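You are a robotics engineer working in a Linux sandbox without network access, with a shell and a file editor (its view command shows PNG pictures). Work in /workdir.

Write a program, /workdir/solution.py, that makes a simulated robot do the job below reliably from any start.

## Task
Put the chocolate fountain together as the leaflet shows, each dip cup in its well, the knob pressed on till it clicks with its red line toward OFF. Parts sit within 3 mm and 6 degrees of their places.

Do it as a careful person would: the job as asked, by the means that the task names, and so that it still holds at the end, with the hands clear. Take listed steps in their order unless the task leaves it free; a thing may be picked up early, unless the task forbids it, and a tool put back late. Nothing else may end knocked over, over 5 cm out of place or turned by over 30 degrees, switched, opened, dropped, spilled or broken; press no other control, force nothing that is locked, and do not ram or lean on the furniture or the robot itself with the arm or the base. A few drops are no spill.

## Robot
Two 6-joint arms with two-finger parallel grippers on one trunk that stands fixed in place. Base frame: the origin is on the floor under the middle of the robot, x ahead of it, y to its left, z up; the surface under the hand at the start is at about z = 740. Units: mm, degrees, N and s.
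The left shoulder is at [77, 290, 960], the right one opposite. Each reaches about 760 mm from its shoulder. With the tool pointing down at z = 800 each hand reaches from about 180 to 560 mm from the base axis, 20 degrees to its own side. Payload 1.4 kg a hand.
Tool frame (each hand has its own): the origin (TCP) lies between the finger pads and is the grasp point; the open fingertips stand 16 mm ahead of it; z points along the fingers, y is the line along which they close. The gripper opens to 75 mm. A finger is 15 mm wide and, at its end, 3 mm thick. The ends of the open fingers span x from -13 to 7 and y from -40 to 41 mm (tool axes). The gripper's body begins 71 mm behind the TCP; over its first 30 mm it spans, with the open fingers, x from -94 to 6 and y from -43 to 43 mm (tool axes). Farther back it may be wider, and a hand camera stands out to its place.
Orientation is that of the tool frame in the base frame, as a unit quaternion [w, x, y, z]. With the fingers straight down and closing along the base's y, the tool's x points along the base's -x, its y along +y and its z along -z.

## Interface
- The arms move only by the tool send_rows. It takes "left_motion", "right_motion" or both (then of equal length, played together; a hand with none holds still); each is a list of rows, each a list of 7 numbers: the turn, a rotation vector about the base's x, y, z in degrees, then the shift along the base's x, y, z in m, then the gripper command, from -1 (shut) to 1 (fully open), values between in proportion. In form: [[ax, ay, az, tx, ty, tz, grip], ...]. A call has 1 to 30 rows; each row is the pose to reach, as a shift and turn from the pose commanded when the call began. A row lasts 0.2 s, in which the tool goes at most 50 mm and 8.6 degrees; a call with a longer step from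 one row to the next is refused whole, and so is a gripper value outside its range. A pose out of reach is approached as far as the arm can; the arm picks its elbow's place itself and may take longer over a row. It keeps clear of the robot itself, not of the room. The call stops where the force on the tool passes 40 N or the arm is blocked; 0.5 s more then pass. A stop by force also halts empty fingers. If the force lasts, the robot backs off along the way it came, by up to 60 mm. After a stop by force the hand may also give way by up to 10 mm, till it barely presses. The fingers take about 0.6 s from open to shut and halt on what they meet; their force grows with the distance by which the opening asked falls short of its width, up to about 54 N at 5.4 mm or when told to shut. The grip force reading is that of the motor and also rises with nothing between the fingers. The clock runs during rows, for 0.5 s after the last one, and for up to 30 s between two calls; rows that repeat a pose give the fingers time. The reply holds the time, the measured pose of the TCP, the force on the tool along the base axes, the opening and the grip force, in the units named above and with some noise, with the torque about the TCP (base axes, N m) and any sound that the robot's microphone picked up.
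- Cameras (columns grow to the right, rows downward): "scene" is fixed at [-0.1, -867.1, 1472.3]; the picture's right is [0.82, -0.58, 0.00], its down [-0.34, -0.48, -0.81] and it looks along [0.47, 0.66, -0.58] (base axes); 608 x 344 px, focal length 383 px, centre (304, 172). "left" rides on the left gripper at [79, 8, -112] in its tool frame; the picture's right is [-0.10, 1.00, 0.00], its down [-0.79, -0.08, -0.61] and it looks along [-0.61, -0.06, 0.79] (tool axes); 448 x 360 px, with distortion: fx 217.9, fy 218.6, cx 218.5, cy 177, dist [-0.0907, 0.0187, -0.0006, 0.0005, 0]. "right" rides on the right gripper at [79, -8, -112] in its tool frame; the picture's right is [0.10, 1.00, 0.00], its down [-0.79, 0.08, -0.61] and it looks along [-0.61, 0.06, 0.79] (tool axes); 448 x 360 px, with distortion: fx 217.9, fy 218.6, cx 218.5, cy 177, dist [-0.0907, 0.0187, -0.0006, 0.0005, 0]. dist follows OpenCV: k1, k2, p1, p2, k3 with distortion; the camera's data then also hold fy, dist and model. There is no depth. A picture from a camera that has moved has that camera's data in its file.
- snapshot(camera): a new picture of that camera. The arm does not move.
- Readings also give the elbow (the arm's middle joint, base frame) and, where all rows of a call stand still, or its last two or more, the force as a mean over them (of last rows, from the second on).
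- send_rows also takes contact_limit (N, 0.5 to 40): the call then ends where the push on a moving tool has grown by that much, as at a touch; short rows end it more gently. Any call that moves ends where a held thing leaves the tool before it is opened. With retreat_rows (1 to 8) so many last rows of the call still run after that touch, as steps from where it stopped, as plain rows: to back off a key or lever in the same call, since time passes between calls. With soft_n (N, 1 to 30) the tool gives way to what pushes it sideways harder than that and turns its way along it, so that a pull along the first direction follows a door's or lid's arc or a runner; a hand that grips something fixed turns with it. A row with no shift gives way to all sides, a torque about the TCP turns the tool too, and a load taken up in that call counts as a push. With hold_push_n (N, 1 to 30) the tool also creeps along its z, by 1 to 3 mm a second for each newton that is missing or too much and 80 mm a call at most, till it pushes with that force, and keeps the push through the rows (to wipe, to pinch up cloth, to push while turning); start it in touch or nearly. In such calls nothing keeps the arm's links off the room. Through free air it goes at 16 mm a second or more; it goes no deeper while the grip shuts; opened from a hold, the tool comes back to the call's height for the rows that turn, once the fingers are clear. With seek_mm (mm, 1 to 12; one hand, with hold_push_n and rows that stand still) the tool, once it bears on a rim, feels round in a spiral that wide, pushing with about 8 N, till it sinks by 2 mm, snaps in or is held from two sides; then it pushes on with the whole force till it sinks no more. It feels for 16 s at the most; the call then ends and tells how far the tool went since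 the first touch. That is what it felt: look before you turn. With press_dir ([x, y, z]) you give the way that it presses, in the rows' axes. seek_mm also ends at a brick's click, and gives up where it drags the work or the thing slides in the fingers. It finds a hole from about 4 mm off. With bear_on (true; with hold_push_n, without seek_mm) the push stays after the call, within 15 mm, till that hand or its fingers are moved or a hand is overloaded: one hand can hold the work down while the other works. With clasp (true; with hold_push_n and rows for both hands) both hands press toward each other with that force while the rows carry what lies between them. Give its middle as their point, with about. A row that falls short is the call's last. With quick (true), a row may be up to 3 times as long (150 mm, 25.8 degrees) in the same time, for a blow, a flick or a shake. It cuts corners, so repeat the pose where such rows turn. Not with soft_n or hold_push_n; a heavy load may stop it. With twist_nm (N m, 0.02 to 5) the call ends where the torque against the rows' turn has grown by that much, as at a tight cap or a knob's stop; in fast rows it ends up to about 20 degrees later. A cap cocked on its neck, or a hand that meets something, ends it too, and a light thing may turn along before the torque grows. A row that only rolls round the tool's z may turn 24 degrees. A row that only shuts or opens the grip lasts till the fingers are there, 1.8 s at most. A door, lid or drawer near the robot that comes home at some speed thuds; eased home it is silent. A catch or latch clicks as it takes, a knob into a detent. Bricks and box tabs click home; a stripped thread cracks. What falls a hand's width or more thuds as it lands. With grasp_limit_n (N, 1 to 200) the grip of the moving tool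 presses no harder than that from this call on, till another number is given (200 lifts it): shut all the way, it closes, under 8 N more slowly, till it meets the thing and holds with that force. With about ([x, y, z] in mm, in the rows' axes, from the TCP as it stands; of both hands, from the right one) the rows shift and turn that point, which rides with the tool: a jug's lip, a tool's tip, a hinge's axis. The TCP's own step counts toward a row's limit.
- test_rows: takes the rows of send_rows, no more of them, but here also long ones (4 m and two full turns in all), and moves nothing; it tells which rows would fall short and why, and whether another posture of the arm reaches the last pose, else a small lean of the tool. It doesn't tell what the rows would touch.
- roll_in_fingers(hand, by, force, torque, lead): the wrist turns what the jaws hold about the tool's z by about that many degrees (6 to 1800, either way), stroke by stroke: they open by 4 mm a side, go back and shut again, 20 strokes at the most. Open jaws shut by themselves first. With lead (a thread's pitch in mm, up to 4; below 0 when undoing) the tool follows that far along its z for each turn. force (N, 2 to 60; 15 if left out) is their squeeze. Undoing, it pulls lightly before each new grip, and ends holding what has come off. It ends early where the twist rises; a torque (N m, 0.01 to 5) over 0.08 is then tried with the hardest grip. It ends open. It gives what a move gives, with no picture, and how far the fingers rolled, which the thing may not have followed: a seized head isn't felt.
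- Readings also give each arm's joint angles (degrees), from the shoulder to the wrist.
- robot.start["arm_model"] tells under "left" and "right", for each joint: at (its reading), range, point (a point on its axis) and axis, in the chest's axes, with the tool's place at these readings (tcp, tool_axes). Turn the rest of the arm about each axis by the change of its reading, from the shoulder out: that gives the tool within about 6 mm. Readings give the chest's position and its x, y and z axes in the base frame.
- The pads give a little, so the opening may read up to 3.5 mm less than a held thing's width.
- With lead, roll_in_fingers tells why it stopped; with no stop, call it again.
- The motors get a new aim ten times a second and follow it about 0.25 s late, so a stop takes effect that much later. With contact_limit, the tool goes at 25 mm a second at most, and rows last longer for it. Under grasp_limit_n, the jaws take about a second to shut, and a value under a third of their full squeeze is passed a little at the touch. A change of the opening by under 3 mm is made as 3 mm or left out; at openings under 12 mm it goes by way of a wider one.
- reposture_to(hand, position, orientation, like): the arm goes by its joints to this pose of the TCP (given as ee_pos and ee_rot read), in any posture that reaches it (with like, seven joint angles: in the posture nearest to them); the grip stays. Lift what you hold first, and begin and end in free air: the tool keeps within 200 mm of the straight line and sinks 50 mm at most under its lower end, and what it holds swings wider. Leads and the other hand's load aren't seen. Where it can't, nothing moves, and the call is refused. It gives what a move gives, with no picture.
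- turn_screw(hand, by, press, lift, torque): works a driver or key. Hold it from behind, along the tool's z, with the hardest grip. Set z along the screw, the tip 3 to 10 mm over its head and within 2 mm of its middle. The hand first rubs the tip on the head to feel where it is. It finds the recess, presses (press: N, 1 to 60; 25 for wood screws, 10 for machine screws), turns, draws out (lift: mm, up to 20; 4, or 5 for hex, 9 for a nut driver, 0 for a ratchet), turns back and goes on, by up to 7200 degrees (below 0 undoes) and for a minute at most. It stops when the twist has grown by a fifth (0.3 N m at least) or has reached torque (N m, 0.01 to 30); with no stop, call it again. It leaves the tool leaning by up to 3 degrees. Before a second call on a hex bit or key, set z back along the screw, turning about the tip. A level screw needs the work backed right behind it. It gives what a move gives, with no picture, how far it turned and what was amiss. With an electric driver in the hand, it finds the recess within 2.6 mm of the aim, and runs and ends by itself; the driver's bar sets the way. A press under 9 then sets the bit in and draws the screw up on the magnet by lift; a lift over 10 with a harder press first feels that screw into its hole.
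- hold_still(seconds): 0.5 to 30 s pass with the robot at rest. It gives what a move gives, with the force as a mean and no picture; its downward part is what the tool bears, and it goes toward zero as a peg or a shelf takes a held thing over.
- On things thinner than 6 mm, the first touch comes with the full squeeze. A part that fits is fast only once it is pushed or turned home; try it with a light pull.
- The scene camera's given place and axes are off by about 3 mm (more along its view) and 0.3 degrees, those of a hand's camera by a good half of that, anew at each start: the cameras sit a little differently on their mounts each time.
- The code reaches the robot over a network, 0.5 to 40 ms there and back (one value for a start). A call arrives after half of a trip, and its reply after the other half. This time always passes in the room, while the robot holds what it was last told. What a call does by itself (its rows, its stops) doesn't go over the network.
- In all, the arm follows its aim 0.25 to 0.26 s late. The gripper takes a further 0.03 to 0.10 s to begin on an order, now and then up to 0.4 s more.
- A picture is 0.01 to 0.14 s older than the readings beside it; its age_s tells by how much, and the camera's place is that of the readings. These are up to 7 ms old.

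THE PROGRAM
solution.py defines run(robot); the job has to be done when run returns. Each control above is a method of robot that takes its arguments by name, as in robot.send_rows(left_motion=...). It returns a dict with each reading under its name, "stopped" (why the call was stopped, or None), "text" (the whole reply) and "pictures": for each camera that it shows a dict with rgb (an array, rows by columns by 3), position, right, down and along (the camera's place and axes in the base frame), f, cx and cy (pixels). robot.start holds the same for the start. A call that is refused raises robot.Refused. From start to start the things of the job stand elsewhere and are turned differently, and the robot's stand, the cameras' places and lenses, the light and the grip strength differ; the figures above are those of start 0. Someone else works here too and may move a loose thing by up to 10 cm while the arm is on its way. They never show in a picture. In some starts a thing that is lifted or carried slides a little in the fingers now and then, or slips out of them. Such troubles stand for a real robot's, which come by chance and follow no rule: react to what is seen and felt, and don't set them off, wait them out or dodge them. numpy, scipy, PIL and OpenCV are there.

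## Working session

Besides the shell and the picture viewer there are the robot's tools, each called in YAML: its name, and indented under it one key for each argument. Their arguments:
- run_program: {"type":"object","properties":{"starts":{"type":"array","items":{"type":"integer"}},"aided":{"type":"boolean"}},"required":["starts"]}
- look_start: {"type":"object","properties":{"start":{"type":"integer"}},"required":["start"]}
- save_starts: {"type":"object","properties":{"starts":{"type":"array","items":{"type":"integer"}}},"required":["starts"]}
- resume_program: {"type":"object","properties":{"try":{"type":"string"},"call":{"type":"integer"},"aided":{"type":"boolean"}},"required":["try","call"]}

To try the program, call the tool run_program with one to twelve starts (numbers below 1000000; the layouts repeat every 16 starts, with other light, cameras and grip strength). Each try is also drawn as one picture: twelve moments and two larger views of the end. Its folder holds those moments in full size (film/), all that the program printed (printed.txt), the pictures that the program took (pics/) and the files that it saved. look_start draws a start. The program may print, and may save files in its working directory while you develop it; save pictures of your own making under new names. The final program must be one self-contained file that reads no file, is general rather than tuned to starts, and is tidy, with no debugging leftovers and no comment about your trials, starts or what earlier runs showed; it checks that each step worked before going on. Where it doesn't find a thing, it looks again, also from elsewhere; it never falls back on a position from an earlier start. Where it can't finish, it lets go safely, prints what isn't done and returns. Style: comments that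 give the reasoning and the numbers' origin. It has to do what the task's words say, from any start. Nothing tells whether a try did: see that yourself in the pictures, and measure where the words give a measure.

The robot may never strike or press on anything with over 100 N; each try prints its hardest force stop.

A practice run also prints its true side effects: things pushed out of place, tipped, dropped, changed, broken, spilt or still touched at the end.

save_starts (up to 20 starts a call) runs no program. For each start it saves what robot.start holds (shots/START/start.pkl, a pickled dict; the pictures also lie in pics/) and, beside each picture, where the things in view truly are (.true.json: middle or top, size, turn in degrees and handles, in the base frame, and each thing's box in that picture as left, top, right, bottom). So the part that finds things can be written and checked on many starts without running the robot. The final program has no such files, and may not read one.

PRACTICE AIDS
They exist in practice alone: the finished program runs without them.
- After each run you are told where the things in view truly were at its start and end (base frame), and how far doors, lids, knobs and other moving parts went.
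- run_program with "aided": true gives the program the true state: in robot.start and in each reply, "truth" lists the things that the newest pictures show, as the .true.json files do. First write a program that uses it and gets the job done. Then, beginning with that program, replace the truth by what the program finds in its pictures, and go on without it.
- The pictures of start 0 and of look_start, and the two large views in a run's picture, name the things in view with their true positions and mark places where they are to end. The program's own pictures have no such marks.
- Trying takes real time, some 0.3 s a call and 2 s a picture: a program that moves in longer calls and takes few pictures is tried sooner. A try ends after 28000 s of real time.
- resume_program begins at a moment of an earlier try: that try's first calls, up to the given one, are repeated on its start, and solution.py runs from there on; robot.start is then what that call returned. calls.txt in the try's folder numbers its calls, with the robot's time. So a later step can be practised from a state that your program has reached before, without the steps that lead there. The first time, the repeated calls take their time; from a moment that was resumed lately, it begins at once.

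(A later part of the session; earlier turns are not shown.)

View /workdir/v/a.png

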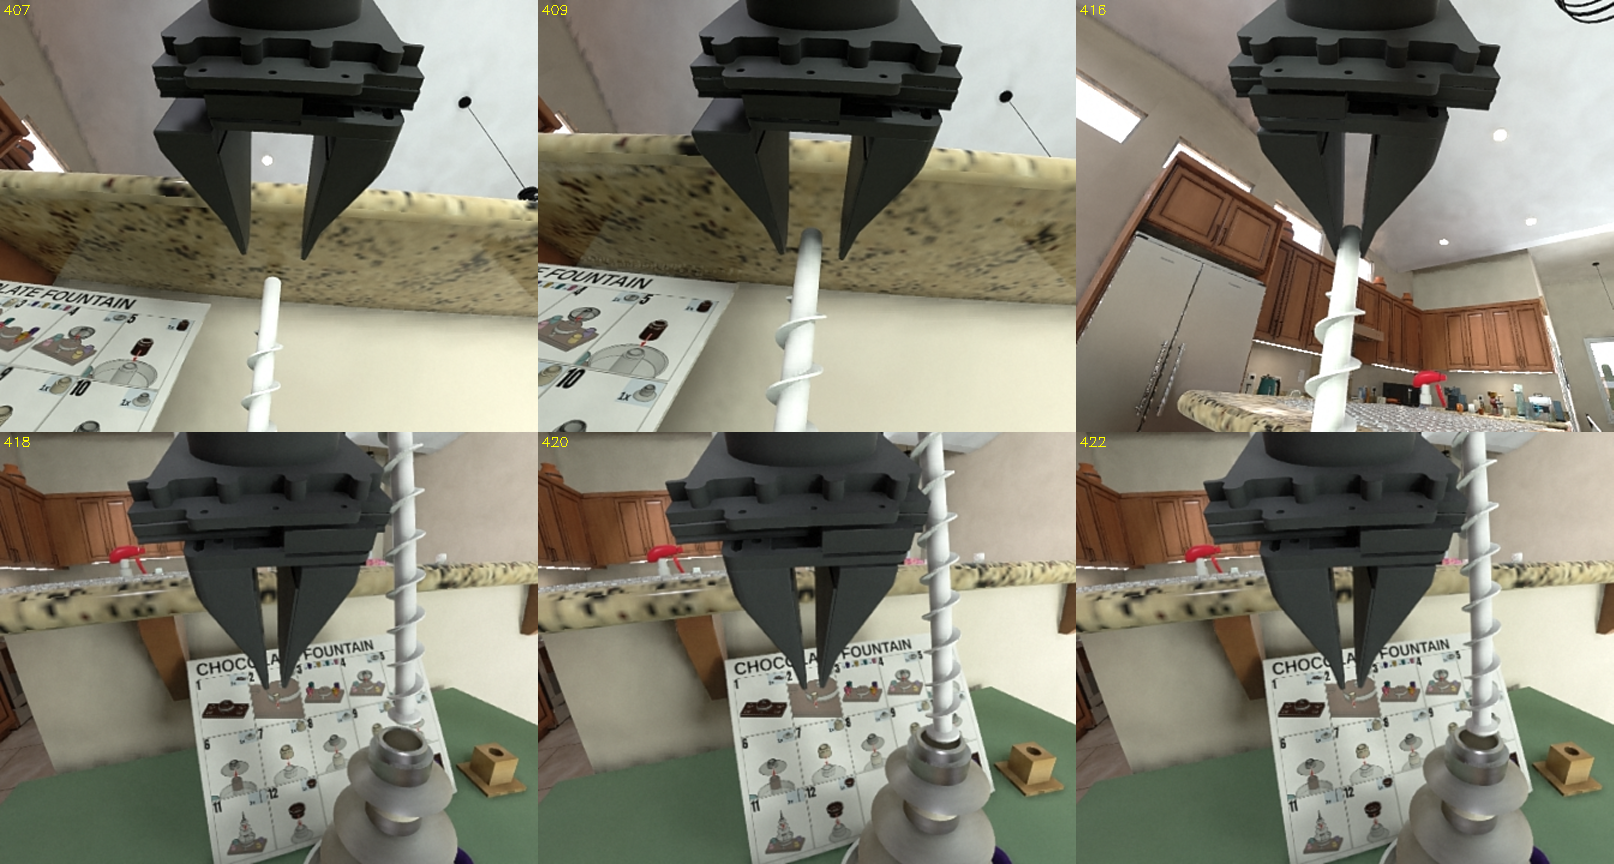

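```bash
cd /workdir && wc -l src/* && ls dev runs | head -80 && cat src/s7*
```

```text
  152 src/s1_kin.py
  172 src/s2_shapes.py
  106 src/s3_picture.py
  308 src/s4_world.py
  204 src/s5_find.py
  209 src/s6_plan.py
  140 src/s7_arm.py
  450 src/s8_job.py
 1741 total
dev:
004_start0_x.pkl
004_start0_xx.pkl
004_start4_x.pkl
004_start4_xx.pkl
F.pkl
an6.py
base0.py
base1.py
base2.py
col.pkl
e1.py
e10.py
e11.py
e2.py
e3.py
e4.py
e5.py
e6.py
e7.py
e8.py
e9.py
ed.py
fake.py
fit0.py
fit1.py
fit2.py
fit3.py
fit4.py
fit5.py
kin.py
knobviews.pkl
leaf.py
lib.py
o.sh
off.py
p1.py
p2.py
p3.py
p4.py
p5.py
q1.py
q10.py
q11.py
q12.py
q2.py
q3.py
q4.py
q5.py
q6.py
q7.py
q8.py
q9.py
rp.py
spy.py
stiff.py
sv.py
t1.py
t10.py
t11.py
t12.py
t13.py
t2.py
t3.py
t4.py
t5.py
t6.py
t7.py
t8.py
t9.py

runs:
002_start2
003_start0
004_start0
004_start4
005_start0
006_start0
007_start0
008_start16


# -------------------------------------------------------------------- arms

class Unable(Exception):
    """A step can't be done as things are; the message says why."""


def opposite(side):
    return SIDES[side == "left"]


def read_pose(reply, side):
    w, x, y, z = reply[f"{side}_ee_rot"]
    return Pose(reply[f"{side}_ee_pos"], Rotation.from_quat([x, y, z, w]).as_matrix())


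def camera_pose(data):
    axes = np.array([data["right"], data["down"], data["along"]], float).T
    return Pose(data["position"], Rotation.from_matrix(axes).as_matrix())


class Arms:
    """Moves the hands to true poses, and takes their pictures."""

    # Degrees by which friction leaves each joint behind its command, and over which
    # travel that builds up after a reversal; both fitted to the readings of short moves.
    LAG, SLACK = np.array([0.14, 0.33, 0.22, 0.3, 0.25, 0.14]), 0.2
    STIFFNESS = np.array([80.0, 80.0, 80.0, 10.0, 10.0, 10.0])  # N m per radian, from the force readings

    def __init__(self, robot, names):
        self.robot, self.reply = robot, robot.start
        chest = np.array(robot.start["chest position"], float)
        self.chains = {side: Chain(chest + [60.0, y, 0.0]) for side, y in zip(SIDES, (300.0, -300.0))}
        self.aim = {side: read_pose(self.reply, side) for side in SIDES}
        mounts = {side: self.aim[side].inverse() @ camera_pose(robot.start["pictures"][side]) for side in SIDES}
        self.world = World(self.chains, mounts, names)
        self.opening = dict.fromkeys(SIDES, 75.0)
        self.lag = {side: np.zeros(6) for side in SIDES}
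        self.table_hue = {}
        self.note(robot.start)

    def note(self, reply):
        self.reply = reply
        for side in SIDES:
            self.world.q[side] = self.chains[side].solve(read_pose(reply, side))

    def gap(self, side):
        return self.reply[f"{side}_finger_gap"]

    def commands(self, side, legs, stride):
        """Poses to command, one a row, that take the joints along the legs; and where they should end."""
        chain, q, lag = self.chains[side], self.world.q[side], self.lag[side]
        poses = [self.aim[side]]
        for leg in legs:
            path = np.array([q, *leg])
            steps = [chain.pose(a).twist_to(chain.pose(b)) for a, b in zip(path, path[1:])]
            rows = np.r_[0, np.cumsum([max(np.linalg.norm(step[:3]) / stride, np.linalg.norm(step[3:]) / 6.0) + 1e-6
                                       for step in steps])]
            # A first short step takes up the slack; the leg eases out so that its corner isn't cut.
            marks = np.linspace(0, rows[-1], int(np.ceil(rows[-1])) + 1)
            marks = np.r_[0.15 * marks[1], marks[1:-1], rows[-1] - 0.25 * marks[1], rows[-1]]
            for mark in marks:
                target = np.array([np.interp(mark, rows, angles) for angles in path.T])
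                lag += (self.LAG * np.sign(target - q) - lag) * (1 - np.exp(-np.abs(target - q) / self.SLACK))
                q, pose = target, chain.pose(target + lag)
                step = poses[-1].twist_to(pose)
                count = int(max(np.linalg.norm(step[:3]) / 48, np.linalg.norm(step[3:]) / 8.3)) + 1
                poses += [poses[-1].twisted(step * (i + 1) / count) for i in range(count)]
        return poses[1:], q

    def send(self, poses, **options):
        """Play rows for one hand or both. Returns whether they ran to their end."""
        count = max(map(len, poses.values()))
        poses = {side: rows + rows[-1:] * (count - len(rows)) for side, rows in poses.items()}
        for first in range(0, count, 30):
            motions = {f"{side}_motion": [[*twist[3:].tolist(), *(twist[:3] / 1000).tolist(), self.opening[side] / 37.5 - 1]
                                          for twist in map(self.aim[side].twist_to, rows[first:first + 30])]
                       for side, rows in poses.items()}
            self.note(self.robot.send_rows(**motions, **options))
            if self.reply["stopped"] or any("out of reach" in key for key in self.reply):
                print("STOP", self.reply["stopped"], [k for k in self.reply if "reach" in k])  #dbg
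                self.aim.update({side: read_pose(self.reply, side) for side in poses})
                return False
            self.aim.update({side: rows[first:first + 30][-1] for side, rows in poses.items()})
        return True

    def follow(self, legs, stride=35.0, free=True):
        """Take each hand in `legs` along its legs, at `stride` mm a row."""
        plans = {side: self.commands(side, path, stride) for side, path in legs.items() if path}
        if plans and not self.send({side: poses for side, (poses, _) in plans.items()}):
            raise Unable("the arm was stopped on its way")
        for side, (_, q) in plans.items() if free else ():
            # What is left is sag under a load, or an aim that a stop has shifted: aim off by part of it next time.
            miss = self.chains[side].pose(q).twist_to(read_pose(self.reply, side))
            self.aim[side] = self.aim[side].twisted(0.25 * miss)

    def line(self, side, goal, stride=15.0, free=True):
        """Straight to the goal."""
        start = self.world.hand(side)
        twist = start.twist_to(goal)
        shares = np.linspace(0, 1, int(np.linalg.norm(twist) / 10) + 2)[1:]
        leg = [self.world.joints_for(side, start.twisted(twist * share)) for share in shares]
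        if self.chains[side].margin(leg[-1]) < -6:
            raise Unable("a place is out of reach")
        self.follow({side: [leg]}, stride, free)

    def settle(self, side, goal, point, tolerance, stride=15.0):
        """Go to the goal, and correct till the readings put `point` (tool frame) that near its place."""
        for count in range(3):
            self.line(side, goal, stride)
            twist = self.world.hand(side).twist_to(goal)
            miss = self.world.hand(side).to_world(point) - goal.to_world(point)
            if np.linalg.norm(miss * [1, 1, 0.5]) < tolerance and np.linalg.norm(twist[3:]) < 1.0:
                break
        print("  settle", count + 1, miss, twist[3:])  #dbg

    def press(self, side, q, point, force):
        """From joint angles q, command so much beyond that `point` (tool frame) presses straight down."""
        chain = self.chains[side]
        levers = np.array([chain.pose(q + np.degrees(1e-4) * joint).to_world(point)[2] for joint in np.eye(6)])
        levers = (levers - chain.pose(q).to_world(point)[2]) / 1e-4 / 1000
        twist = self.aim[side].twist_to(chain.pose(q - np.degrees(force * levers / self.STIFFNESS)))
        count = int(max(np.linalg.norm(twist[:3]) / 10, np.linalg.norm(twist[3:]) / 2)) + 1
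        return self.send({side: [self.aim[side].twisted(twist * min(1, (i + 1) / count)) for i in range(count + 1)]})

    def fingers(self, side, opening, **options):
        self.opening[side] = float(opening)
        self.send({side: [self.aim[side]]}, **options)

    def picture(self, side):
        data = self.robot.snapshot(camera=side)["pictures"][side]
        mount = self.world.mounts[side]
        self.world.q[side] = self.chains[side].solve(camera_pose(data) @ mount.inverse())
        picture = Picture(data, side, self.world.q[side], self.gap(side), mount)
        other = opposite(side)
        picture.blank_hand(self.world.hand(other).inverse() @ self.world.camera(picture), self.gap(other))
        if side in self.table_hue:
            picture.label(self.table_hue[side])
        return picture
```

```bash
cd /workdir && cat src/s8*; cat dev/spy.py
```

```text
# --------------------------------------------------------------------- job

TOWER = ("basin", "long sleeve", "large tier", "short sleeve", "medium tier", "short sleeve", "small tier")
STEPS = ("knob", *WELLS, *TOWER, "auger", "crown")  # the leaflet's order
# Looking poses of the left hand (the right one mirrors them): distance and heading from the
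# arm's foot, height and tilt. Together they cover all of the table that is in reach.
SURVEY = ((270, -50, 1020, 5), (270, -5, 1020, 5), (270, 40, 1020, 5),
          (440, 30, 1050, 25), (440, -5, 1050, 25), (440, -40, 1050, 25))
REST = (280, 35, 1040, 15)
# By about so much (mm, degrees) an arm errs anew in a posture far from those seen, and the light base is nudged.
ARM_JUMPS = np.diag([3.0, 3.0, 3.0, 1.0, 1.0, 1.0])
BASE_JUMPS = np.diag([4.0, 4.0, 0.0, 0.0, 0.0, 1.5])[[0, 1, 5]]
NARROW = 6.0  # nearly shut fingers hide the least of the picture

# Which hand carries a part, its tilt and headings (degrees), and where to if not to the seat.
Move = collections.namedtuple("Move", "side tilt take_heading leave_heading stop_over")


class Job:
    def __init__(self, robot):
        self.arms = Arms(robot, ("base", "holder", "leaflet") + STEPS)
        self.world = self.arms.world
        self.parts = self.world.things[3:]
        self.base = self.world["base"]
        self.table = None

    # ---- looking

    def polar_pose(self, side, radius, heading, height, tilt):
        heading = heading if side == "left" else -heading
        place = self.arms.chains[side].foot * [1, 1, 0] + about_z(heading) @ [radius, 0, height]
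        return Pose(place, tool_axes(heading, tilt))

    def held(self, side):
        return next((thing for thing in self.world.known() if thing.carrier == side), None)

    def way(self, side, goal):
        load = self.held(side)
        balls = hand_balls(round(max(self.arms.gap(side), self.arms.opening[side])))
        if load:
            balls = np.vstack([balls, load_balls(load.kind, self.world.hand(side).inverse() @ self.world.pose(load))])
        legs = Planner(self.world, [load], opposite(side)).route(side, goal, balls)
        if legs is None:
            raise Unable("no way is clear")
        return legs

    def travel(self, side, goal):
        self.arms.follow({side: self.way(side, goal)})

    def rest(self, side):
        pose = self.polar_pose(side, *REST)
        if np.linalg.norm(self.world.hand(side).p - pose.p) > 25:
            self.travel(side, pose)

    def look_around(self):
        """Pictures of the whole table, from those looking poses that are clear."""
        pictures = []
        self.arms.opening = dict.fromkeys(SIDES, NARROW)
        planner = Planner(self.world)
        # The hands sweep the same way, so that they never both reach for the middle.
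        for index, (radius, heading, height, tilt) in enumerate(SURVEY):
            mirrored = SURVEY[index // 3 * 3 + 2 - index % 3][1]
            poses = {side: self.polar_pose(side, radius, way, height, tilt) for side, way in zip(SIDES, (heading, mirrored))}
            poses = {side: pose if planner.gaps(side, self.world.joints_for(side, pose), hand_balls(NARROW)).min() > 20
                     else self.polar_pose(side, *REST) for side, pose in poses.items()}
            self.arms.follow({side: self.way(side, pose) for side, pose in poses.items()}, stride=45.0)
            pictures += [self.arms.picture(side) for side in SIDES]
        self.arms.follow({side: self.way(side, self.polar_pose(side, *REST)) for side in SIDES}, stride=45.0)
        return pictures

    def survey(self):
        pictures = self.look_around()
        for side in SIDES:
            own = [picture for picture in pictures if picture.side == side]
            self.arms.table_hue[side] = table_hue(self.world, own)
            for picture in own:
                picture.label(self.arms.table_hue[side])
        find_all(self.world, pictures)
        self.world.put(self.world["auger"], Pose([0, 0, 8]), [1.5, 1.5, 0, 1, 1, 0], self.world["holder"])
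        for picture in pictures if self.world["knob"].anchor else ():
            self.read_mark(picture, self.world["knob"])
        self.table = colour_map(self.world, pictures, "table", 0)
        self.arms.note(self.arms.reply)

    def find_missing(self, part):
        missing = [thing for thing in self.parts if thing.anchor is None]
        if missing:
            print("  MISSING", [thing.name for thing in missing])  #dbg
            for side in SIDES:
                self.rest(side)
            pictures = self.look_around()
            find_round_parts(self.world, pictures, missing)
            for picture in pictures:
                self.world.match([picture], self.world.known())
            self.arms.note(self.arms.reply)
        if part.anchor is None:
            raise Unable("it is nowhere to be seen")

    def look(self, sides, part, pictures=None):
        """Refine everything from a picture of each of these hands. Returns how well the part fits."""
        world = self.world
        pictures = pictures or [self.arms.picture(side) for side in sides]
        suspects = [*((side, ARM_JUMPS) for side in sides), (self.base, BASE_JUMPS)]
        if part.carrier in SIDES:  # it may have slid or swung since the last look
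            world.loosen(part.slot, 0.5 * world.grip_doubt(part))
            suspects.append((part, 4 * world.grip_doubt(part)))
        fit = world.track(pictures, suspects)
        debug(self, pictures, fit, part)  #dbg
        for picture in pictures:
            if part.name == "knob":
                self.read_mark(picture, part)
            for other in self.parts:
                if (other.anchor and other.carrier is None and fit.length(other) and fit.share(other) < 0.4
                        and vacant(world, picture, other)):
                    print("  VACANT", other.name, fit.share(other))  #dbg
                    find_round_parts(world, [picture], [other])
        return fit.share(part)

    def look_at_loose(self, side, part):
        """Look at a part on the table, which may have been pushed a little since it was seen."""
        picture, expected = self.arms.picture(side), self.world.pose(part).p
        if part.name != "auger":
            places = AREA.reshape(-1, 3)
            found = sightings(self.world, picture, part.kind, places[np.linalg.norm(places - expected, axis=1) < 35])
            print("  sightings", [(place - expected, round(score, 2)) for place, score in found])  #dbg
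            if found and np.linalg.norm(found[0][0] - expected) > 5:
                self.world.put(part, Pose(found[0][0], self.world.pose(part).R), 3 * ON_TABLE)
            self.world.loosen(part.slot, ON_TABLE)
        self.look([side], part, [picture])

    def read_mark(self, picture, knob):
        """Refine the direction of the knob's red line, in the knob's frame, if the picture shows its top."""
        reading = red_line(picture, self.world.camera(picture), self.world.pose(knob))
        if reading:
            angle, doubt = reading
            print("  mark %.1f +- %.1f" % reading, "to base %.1f" % wrap(bearing(self.world.pose(knob).R @ about_z(angle)[:, 0]) - bearing(self.world.pose(self.base).R[:, 1])))  #dbg
            if knob.mark is not None and abs(wrap(angle - knob.mark[0])) < 3 * np.hypot(doubt, knob.mark[1]):
                share = knob.mark[1]**2 / (knob.mark[1]**2 + doubt**2)
                angle, doubt = knob.mark[0] + share * wrap(angle - knob.mark[0]), doubt * np.sqrt(share)
            knob.mark = angle, doubt

    # ---- seats

    def seat(self, part):
        """The part's place in the base's frame."""
        if part.name == "knob":
            return np.array([SHAFT_X, 0.0, 26.5])
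        if part.name in WELLS:
            return np.array([*WELLS[part.name], 12.0])
        if part.name == "auger":
            return np.array([HOUSING_X, 0.0, 64.0])
        below = [other for other in self.parts[:self.parts.index(part)] if other.name in TOWER]
        return np.array([HOUSING_X, 0.0, HOUSING_TOP - SPIGOT + sum(other.kind.height - SPIGOT for other in below)])

    def depth(self, part):
        """How far the part goes down from its first touch to its seat."""
        return {"knob": 11.0, "auger": 212.0, "crown": 22.0}.get(part.name, 14.0 if part.name in WELLS else SPIGOT)

    def needed_turn(self, part):
        """Degrees by which the part has to be turned; None if it is the same all round."""
        if part.name != "knob" or part.mark is None:
            return None
        line = self.world.pose(part).R @ about_z(part.mark[0])[:, 0]
        return bearing(self.world.pose(self.base).R[:, 1]) - bearing(line)  # OFF lies along the base's y

    # ---- choosing

    def plan(self, part):
        """How to bring the part to its seat, or first to a place on the table from where that goes better."""
        kind, auger = part.kind, part.name == "auger"
        planner = Planner(self.world, [part, self.world["holder"]] if auger else [part])
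        here = Site(kind, self.world.pose(part).p, taking_gap(kind), 70 if auger else 25)
        seat = Site(kind, self.world.pose(self.base).to_world(self.seat(part)), leaving_gap(kind), self.depth(part) + 15)
        take, leave = planner.grasp_costs(here), planner.grasp_costs(seat)
        needed = self.needed_turn(part)
        steps = np.arange(len(HEADINGS))
        allowed = np.zeros(len(steps)) if needed is None else HOPELESS * (steps != round(needed / 10) % len(steps))

        def offer(site, costs, totals, further):
            step = (pair_costs(take, costs) + totals).argmin()
            side, angles = best_pair(take, costs, step)
            if needed is not None and site is seat:
                angles[2] = angles[1] + needed
            cost, *angles = planner.polish((here, site), side, angles, rigid=needed is not None)
            return cost + totals[step] + further, Move(side, *angles, None if site is seat else site.place)

        offers = [offer(seat, leave, allowed, 0.0)]
        print("  direct", round(offers[0][0], 1), "take", take.min((1, 2)), "leave", leave.min((1, 2)))  #dbg
        detour = 20.0
        if offers[0][0] > min(BARRED, take.min() + leave.min() + detour) and not auger:
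            for place in self.free_places(part, here.place, seat.place):
                site = here._replace(place=place)
                over = planner.grasp_costs(site)
                second = pair_costs(over, leave)
                offers.append(offer(site, over, [(second + np.roll(allowed, -step)).min() for step in steps], detour))
        cost, move = min(offers, key=lambda offer: offer[0])
        print("  plan", round(cost, 1), move.side, np.array(move[1:4]), move.stop_over)  #dbg
        if cost > BARRED:
            raise Unable("no grasp is in reach and clear of other things")
        return move

    def free_places(self, part, here, seat):
        """A few places of bare table, well apart, that make for a short way."""
        bare = cv2.distanceTransform((self.table > 0.5).astype(np.uint8), cv2.DIST_L2, 5) * CELL
        places = AREA[::5, ::5][bare[::5, ::5] > part.kind.radius + 12]
        room = np.min([solid.distance(pose.to_local(places + 5 * UP)) for solid, pose in self.world.solids([part])], axis=0)
        reaches = np.array([np.linalg.norm((places - chain.foot)[:, :2], axis=1) for chain in self.arms.chains.values()])
        costs = (np.linalg.norm(places - here, axis=1) + np.linalg.norm(places - seat, axis=1)) / 10
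        costs += np.maximum(0, 60 - room + part.kind.radius) + np.maximum(0, reaches.min(0) - 420) / 3
        costs += np.maximum(0, reaches.max(0) - 520) / 8
        costs[room < part.kind.radius + 15] = np.inf
        chosen = []
        while len(chosen) < 8 and costs.min(initial=np.inf) < np.inf:
            chosen.append(places[costs.argmin()])
            costs[np.linalg.norm(places - chosen[-1], axis=1) < 55] = np.inf
        return chosen

    # ---- handling

    def gripping(self, part, side):
        """Whether the jaws stand at the part's width. The pads give by up to 3.5 mm."""
        return -5.5 < self.arms.gap(side) - part.kind.width < 3.0

    def take(self, part, move):
        arms, world, side = self.arms, self.world, move.side

        def grasp():
            middle = world.pose(part).to_world(part.kind.grip_height * UP)
            return grasp_pose(part.kind, middle - part.kind.grip_height * UP, move.take_heading, move.tilt)

        planned, needed = grasp(), self.needed_turn(part)
        arms.opening[side] = taking_gap(part.kind)
        self.travel(side, hover_pose(planned))
        self.look_at_loose(side, part)
        if part.anchor is None or np.linalg.norm(grasp().p - planned.p) > 12:
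            raise Unable("it is not where it was seen")
        if part.name == "knob" and (needed is None or abs(wrap(self.needed_turn(part) - needed)) > 8):
            raise Unable("its red line was not seen, or not rightly")
        arms.settle(side, grasp(), GRIP_POINT, 2.0)
        self.look([side], part)
        if part.anchor is None:
            arms.line(side, hover_pose(world.hand(side)))
            raise Unable("it has gone from between the fingers")
        if np.linalg.norm(world.hand(side).p - grasp().p) > 2.0:
            arms.settle(side, grasp(), GRIP_POINT, 1.5)
        arms.fingers(side, 0.0, grasp_limit_n=10 if part.name in WELLS else 200)  # a cup cracks at 25 N
        print("  gap", arms.gap(side), arms.reply[side + "_gripper_force"])  #dbg
        if not self.gripping(part, side):
            arms.fingers(side, taking_gap(part.kind))
            arms.line(side, hover_pose(world.hand(side)))
            part.anchor = None
            raise Unable("the fingers did not close on it")
        local = world.hand(side).inverse() @ world.pose(part)
        print("  local", local.to_world(part.kind.grip_height * UP) - GRIP_POINT, local.R[:, 2])  #dbg
        local.p[1] -= local.to_world(part.kind.grip_height * UP)[1]  # the jaws centre it
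        world.put(part, local, np.zeros(6), side)
        world.loosen(part.slot, 1.5 * world.grip_doubt(part))
        part.mark = part.mark and (part.mark[0], np.hypot(part.mark[1], 1.0))  # the jaws may have turned it a little
        arms.line(side, world.hand(side).shifted((70 if part.name == "auger" else 25) * UP))
        self.look([side], part)

    def hand_for(self, part, side, place, heading):
        """The hand's pose that has the held part upright at the place."""
        hand = self.world.hand(side)
        local = hand.inverse() @ self.world.pose(part)
        up = hand.R @ local.R[:, 2]
        axes = turn(unit(np.cross(up, UP)) * np.degrees(np.arccos(np.clip(up[2], -1, 1)))) @ hand.R
        axes = about_z(heading + 90 - bearing(axes[:, 1])) @ axes
        return Pose(place - axes @ local.p, axes)

    def watch(self, part, move, unlike):
        """Bring the free hand to where it sees the held part's foot, along another line than `unlike`.
< truncated lines 275-278 >
...      side, world, target = opposite(move.side), self.world, self.world.pose(part).p
        self.arms.opening[side] = NARROW
        way_down = [world.joints_for(move.side, self.over_seat(part, move, height))
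                    for height in np.linspace(0, self.depth(part) + 15, 4)]
        planner = Planner(world, (), move.side, way_down)
        offers = []
        for cost, pose in planner.viewpoints(side, target, hand_balls(NARROW)):
            eye = (pose @ world.mounts[side]).p
            sight = unit(target - eye)
            if not world.hidden(target[None] - 30 * sight, eye, world.solids([part]))[0]:
                offers.append((cost + 20 * (unit(sight[:2]) @ unit(unlike[:2]))**2 + 20 * abs(sight[2] + 0.6), pose, sight))
        for cost, pose, sight in sorted(offers, key=lambda offer: offer[0])[:10]:
            try:
                print("  watch", round(cost), pose.p, sight, unlike)  #dbg
                self.travel(side, pose)
                return sight
            except Unable:
                continue
        return None

    def off_seat(self, part):
        """How far the part's foot is from its seat."""
        return self.world.pose(part).p - self.world.pose(self.base).to_world(self.seat(part))

    def over_seat(self, part, move, height, aside=(0.0, 0.0)):
        """The hand's pose that has the held part so high over its seat."""
        needed, world = self.needed_turn(part), self.world
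        heading = move.leave_heading if needed is None else bearing(world.hand(move.side).R[:, 1]) - 90 + needed
        return self.hand_for(part, move.side, world.pose(self.base).to_world(self.seat(part)) + [*aside, height], heading)

    def line_up(self, part, move, eyes):
        """Hold the part just over its first touch."""
        height = self.depth(part) + 4
        for _ in range(3):
            self.arms.line(move.side, self.over_seat(part, move, height))
            self.look(eyes, part)
            if np.linalg.norm(self.off_seat(part) - height * UP) < 2.5:
                break

    def feel_in(self, part, move, asides):
        """Dip the held part at each of these offsets from its seat, till it goes in. Returns whether it did.

        The arm is so soft that a part which lands on a rim bears on it with a few newtons
        only. The readings tell that, as the hand stays high.
        """
        arms, side, depth = self.arms, move.side, self.depth(part)
        for aside in asides:
            arms.line(side, self.over_seat(part, move, depth + 3, aside))
            a = self.off_seat(part)  #dbg
            arms.line(side, self.over_seat(part, move, depth - 8, aside), 5.0, free=False)
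            print("  dip", aside, a, self.off_seat(part), arms.reply[side + "_force"])  #dbg
            if self.off_seat(part)[2] < depth - 3:
                return True
        return False

    def lower(self, part, move, eyes):
        """Take a part that has entered its seat all the way down. Returns whether it got there."""
        arms, side, depth = self.arms, move.side, self.depth(part)
        for height in (depth - 35, depth - 70, depth - 120, 40, -8) if part.name == "auger" else (-2,):
            arms.line(side, self.over_seat(part, move, height, self.off_seat(part)[:2] / 2), 5.0, free=False)
            self.look(eyes, part)
            print("  down", height, self.off_seat(part), arms.reply[side + "_force"])  #dbg
            if self.off_seat(part)[2] > max(height, 0) + (4.5 if height < 0 else 8):
                return False
        return True

    def press_knob(self, knob, move):
        arms, world, side = self.arms, self.world, move.side
        q, point = world.q[side], world.hand(side).to_local(world.pose(knob).p)
        for force in (8, 14, 20, 26, 32):
            arms.press(side, q, point, force)
            print("  press", force, self.off_seat(knob), arms.reply[side + "_force"])  #dbg
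            if "heard" in arms.reply:
                break
        arms.press(side, world.q[side], point, 0.0)
        self.look([side], knob)

    def let_go(self, part, side):
        """Open, draw back, and return a picture of the part."""
        self.arms.fingers(side, leaving_gap(part.kind))
        self.arms.line(side, hover_pose(self.world.hand(side)))
        return self.arms.picture(side)

    def check_seat(self, part, pictures):
        """Let the part's estimate go free, and see whether it stays in the seat. If not, it counts as loose again."""
        world, seated = self.world, part.anchor
        world.match(pictures, [thing for thing in world.known() if thing is not part])
        share = world.refit(pictures, part, [seated], [2, 2, 2, 3, 3, 0])
        if share < 0.6:
            share = world.refit(pictures, part, [seated.shifted(lift * UP) for lift in (0, 4, 8, 12)], [3, 3, 2, 8, 8, 0])
        print("  check", round(share, 2), self.off_seat(part), round(world.local(part).lean(), 1))  #dbg
        if share < 0.3:
            part.anchor = part.carrier = None
        elif np.linalg.norm(self.off_seat(part)) > 4 or world.local(part).lean() > 6:
            world.put(part, world.pose(part), [1.5, 1.5, 1.5, 3, 3, 0])
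        else:
            world.put(part, seated, [0.6, 0.6, 0.4, 0.4, 0.4, 0], self.base)
        if part.carrier is None:
            raise Unable("it did not stay in its seat")

    def put_on(self, part, move):
        world, side = self.world, move.side
        self.travel(side, self.over_seat(part, move, self.depth(part) + 15))
        eyes, sight = [side], world.hand(side).R[:, 2] - world.hand(side).R[:, 0]
        self.look(eyes, part)
        # The other hand helps to look where the play is smallest, and wherever a try has failed.
        views = {"knob": 1, "auger": 2}.get(part.name, 0)
        # The aim goes round in a spiral, in case the estimate is off. That is drawn out along the camera's
        # line of sight, where the estimate is worst, and finest for the knob, whose bore has the least play.
        dips = 8 if part.name == "knob" else 2
        stretch = about_z(bearing(sight))[:2, :2] * [5.0, 2.2]
        spiral = np.array([stretch @ about_z(137.5 * step)[:2, 0] * np.sqrt(step / (10 * dips)) for step in range(10 * dips)])
        for count, asides in enumerate(spiral.reshape(-1, dips, 2)):
            for _ in range(views if count == 0 else count == 1 and views == 0):
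                sight = self.watch(part, move, sight)
                if sight is None:
                    break
                eyes = SIDES
                world.loosen(part.slot, 2 * world.grip_doubt(part))
                self.look(eyes, part)
            self.line_up(part, move, eyes)
            if self.feel_in(part, move, asides) and self.lower(part, move, eyes):
                break
        else:
            raise Unable("it would not go into its seat")
        if part.name == "knob":
            self.press_knob(part, move)
        world.put(part, Pose(self.seat(part), about_z(bearing((world.pose(self.base).inverse() @ world.pose(part)).R[:, 0]))),
                  np.zeros(6), self.base)
        picture = self.let_go(part, side)
        if part.name != "auger":
            self.check_seat(part, [picture])
        self.look([side], part, [picture])

    def set_down(self, part, move):
        arms, world, side = self.arms, self.world, move.side
        self.travel(side, self.hand_for(part, side, move.stop_over + 15 * UP, move.leave_heading))
        self.look([side], part)
        arms.line(side, self.hand_for(part, side, move.stop_over - 2 * UP, move.leave_heading), 5.0, free=False)
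        pose = world.pose(part)
        world.put(part, Pose([*pose.p[:2], TABLE_Z], about_z(bearing(pose.R[:, 0]))), 1.5 * ON_TABLE)
        self.look([side], part, [self.let_go(part, side)])

    def fit(self, part):
        reason = "it did not get to its seat"
        for _ in range(8):
            print(part.name, self.arms.reply["clock"])  #dbg
            try:
                if part.carrier not in SIDES:
                    self.find_missing(part)
                    move = self.plan(part)
                    self.rest(opposite(move.side))
                    self.take(part, move)
                (self.put_on if move.stop_over is None else self.set_down)(part, move)
            except Unable as trouble:
                reason = trouble
                print("  UNABLE", trouble)  #dbg
                if part.carrier in SIDES and not self.gripping(part, part.carrier):
                    dropped(self, part)  #dbg
                    part.anchor = part.carrier = None
            if part.carrier is self.base:
                return
        raise Unable(reason)


def run(robot):
    job = Job(robot)
    job.survey()
    for part in job.parts:
        checkpoint(job, part)  #dbg
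        job.fit(part)
    for side in SIDES:
        job.rest(side)


# ---- dev only
import pickle,builtins,traceback,os
np.set_printoptions(precision=1,suppress=True,linewidth=220)
_OUT=open("out.txt","w");_LOG=[];_HOOK=[None]
def print(*a):
    _OUT.write(" ".join(str(x) for x in a)+"\n");_OUT.flush()
_TN={'fountain base':'base','fountain basin':'basin','long tower sleeve':'long sleeve','short tower sleeve':'short sleeve','large fountain tier':'large tier','medium fountain tier':'medium tier','small fountain tier':'small tier','fountain auger':'auger','fountain crown':'crown','control knob':'knob','fountain leaflet':'leaflet','auger holder':'holder',**{c+' dip cup':c+' cup' for c in('pink','teal','yellow','purple')}}
_TRUTH={}
def extras(r): return {k:v for k,v in r.items() if not k.startswith(('left_','right_','left joints','right joints','chest','clock','pictures','text','truth','stopped','arm_model'))}
def _strip(r):
    r=dict(r)
    if r.get('pictures'): r['pictures']={k:{a:b for a,b in v.items() if a!='rgb'} for k,v in r['pictures'].items()}
    return r
class Spy:
    def __init__(s,robot): s._r=robot;s.start=robot.start;s.Refused=robot.Refused;_LOG.append(('start',{},_strip(robot.start)))
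    def __getattr__(s,n):
        def f(**k):
            r=getattr(s._r,n)(**k);_LOG.append((n,k,_strip(r)))
            if n=='snapshot':
                _TRUTH['now']=r.get('truth') or []
                for t in _TRUTH['now']:
                    if t['name']=='fountain base':_TRUTH['base']=t
            e={a:b for a,b in extras(r).items() if 'mean' not in a}
            if e and n!='snapshot':print('  [%d]'%(len(_LOG)-1),e)
            return r
        return f
def debug(job,pictures,fit,thing):
    picture=pictures[-1];w=job.world;s='  #%d %s'%(len(_LOG)-1,' '.join('%s%.2f'%(p.side[0],fit.share(p.side)) for p in pictures))
    s+=' base %.2f rest %s'%(fit.share(job.base),w.state[w.rest[picture.side]][:3])
    low=[(t.name,round(float(fit.share(t)),2)) for t in w.known() if fit.length(t)>15 and fit.share(t)<.35 and t is not thing and t.name not in('auger','holder')]
    if thing is not None and thing.anchor is not None:
        B=w.pose(job.base);P=B.inverse()@w.pose(thing);c=P.to_world(UP*thing.kind.height/2)
        s+=' | %s %.2f/%.0f nudge %s seat %s lean %.1f'%(thing.name[:6],fit.share(thing),fit.length(thing),w.state[thing.slot][:5],P.p-job.seat(thing),P.lean())
        tb=_TRUTH.get('base');T=[t for t in _TRUTH.get('now',[]) if _TN.get(t['name'])==thing.name]
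        if tb and T:
            TB=Pose(tb['centre'][:2]+[740],about_z(tb['yaw']+90))@Pose([1,0,0]);t=min(T,key=lambda t:np.linalg.norm(TB.to_local(t['centre'])-c))
            s+=' | err %s tilt %s'%(c-TB.to_local(t['centre']),t['tilt'])
            if thing.name=='knob':s+=' yaw %.0f'%wrap(t['yaw']-tb['yaw'])
    print(s,low or '')
_EV=[];_DEPTH=[0]
def _wrap(name):
    g=getattr(World,name)
    def enc(a):
        if isinstance(a,Thing):return ('T',int(a.slot[0]))
        if isinstance(a,Picture):return ('P',a.call,a.side,a.q,a.gap)
        if isinstance(a,Pose):return ('F',a.p.copy(),a.R.copy())
        if isinstance(a,list):return [enc(x) for x in a]
        if isinstance(a,tuple):return ('U',[enc(x) for x in a])
        return a
    def f(self,*a,**k):
        if not _DEPTH[0]:_EV.append(('q',len(_LOG)-1,dict(self.q),{}));_EV.append((name,len(_LOG)-1,[enc(x) for x in a],{i:enc(x) for i,x in k.items()}))
        _DEPTH[0]+=1
        try:return g(self,*a,**k)
        finally:_DEPTH[0]-=1
    setattr(World,name,f)
for _n in('put','loosen','match','refit','track'):_wrap(_n)
_pi=Picture.__init__
def _init(s,data,side,q,gap,mount):_pi(s,data,side,q,gap,mount);s.call=len(_LOG)-1;s.gap=gap
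Picture.__init__=_init
_fa=find_all
def find_all(w,pics):
    _DEPTH[0]+=1;_fa(w,pics);_DEPTH[0]-=1
    for t in w.known():_EV.append(('put',len(_LOG)-1,[('T',int(t.slot[0])),('F',t.anchor.p,t.anchor.R),np.zeros(6)],{}))
    _EV.append(('state',len(_LOG)-1,[w.state.copy(),w.spread.copy(),dict(w.q),dict(w.looked)],{}))
class Quit(Exception):pass
def dropped(job,part):
    p=job.world.pose(part);r=job.arms.robot.snapshot(camera='scene')
    print('  DROPPED from',p.p,[(t['centre'],t['tilt']) for t in r.get('truth') or [] if _TN.get(t['name'])==part.name])
def checkpoint(job,part):
    w,a=job.world,job.arms;F=lambda p:p and (p.p,p.R)
    pickle.dump(dict(call=len(_LOG)-1,state=w.state,spread=w.spread,q=w.q,looked=w.looked,things=[(F(t.anchor),w.things.index(t.carrier) if isinstance(t.carrier,Thing) else t.carrier,t.mark) for t in w.things],
      aim={s:F(p) for s,p in a.aim.items()},mounts={s:F(p) for s,p in w.mounts.items()},opening=a.opening,lag=a.lag,hue=a.table_hue,table=job.table,truth=_TRUTH,chest=a.robot.start['chest position']),open('ck%d.pkl'%job.parts.index(part),'wb'))
    print('@',job.parts.index(part),'call',len(_LOG)-1)
def restore(robot,path):
    d=pickle.load(open(path,'rb'));robot.start=dict(robot.start);robot.start['chest position']=d['chest']
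    robot.start['pictures']={s:dict(position=[0,0,0],right=[1,0,0],down=[0,1,0],along=[0,0,1]) for s in SIDES}
    job=Job(robot);w,a=job.world,job.arms;w.state,w.spread,w.q=d['state'],d['spread'],d['q'];w.looked=d.get('looked',dict(w.q));F=lambda p:p and Pose(*p)
    for t,(an,c,m) in zip(w.things,d['things']):t.anchor,t.carrier,t.mark=F(an),w.things[c] if isinstance(c,int) else c,m
    a.aim={s:F(p) for s,p in d['aim'].items()};w.mounts.update({s:F(p) for s,p in d['mounts'].items()});a.opening,a.lag,a.table_hue,job.table=d['opening'],d['lag'],d['hue'],d['table'];_TRUTH.update(d['truth'])
    _LOG[0][2]['mounts']=d['mounts'];_EV.clear()
    for t in w.known():_EV.append(('put',0,[('T',int(t.slot[0])),('F',t.anchor.p,t.anchor.R),np.zeros(6),('T',int(t.carrier.slot[0])) if isinstance(t.carrier,Thing) else t.carrier],{}))
    _EV.append(('state',0,[w.state.copy(),w.spread.copy(),dict(w.q),dict(w.looked)],{}))
    return job
_run=run
def run(robot):
    try:_run(Spy(robot))
    except Exception:
        print(traceback.format_exc());builtins.print(traceback.format_exc()[-400:])
    finally:
        if not _HOOK[0]:pickle.dump(_LOG,open('calls.pkl','wb'));pickle.dump(_EV,open('events.pkl','wb'))
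```

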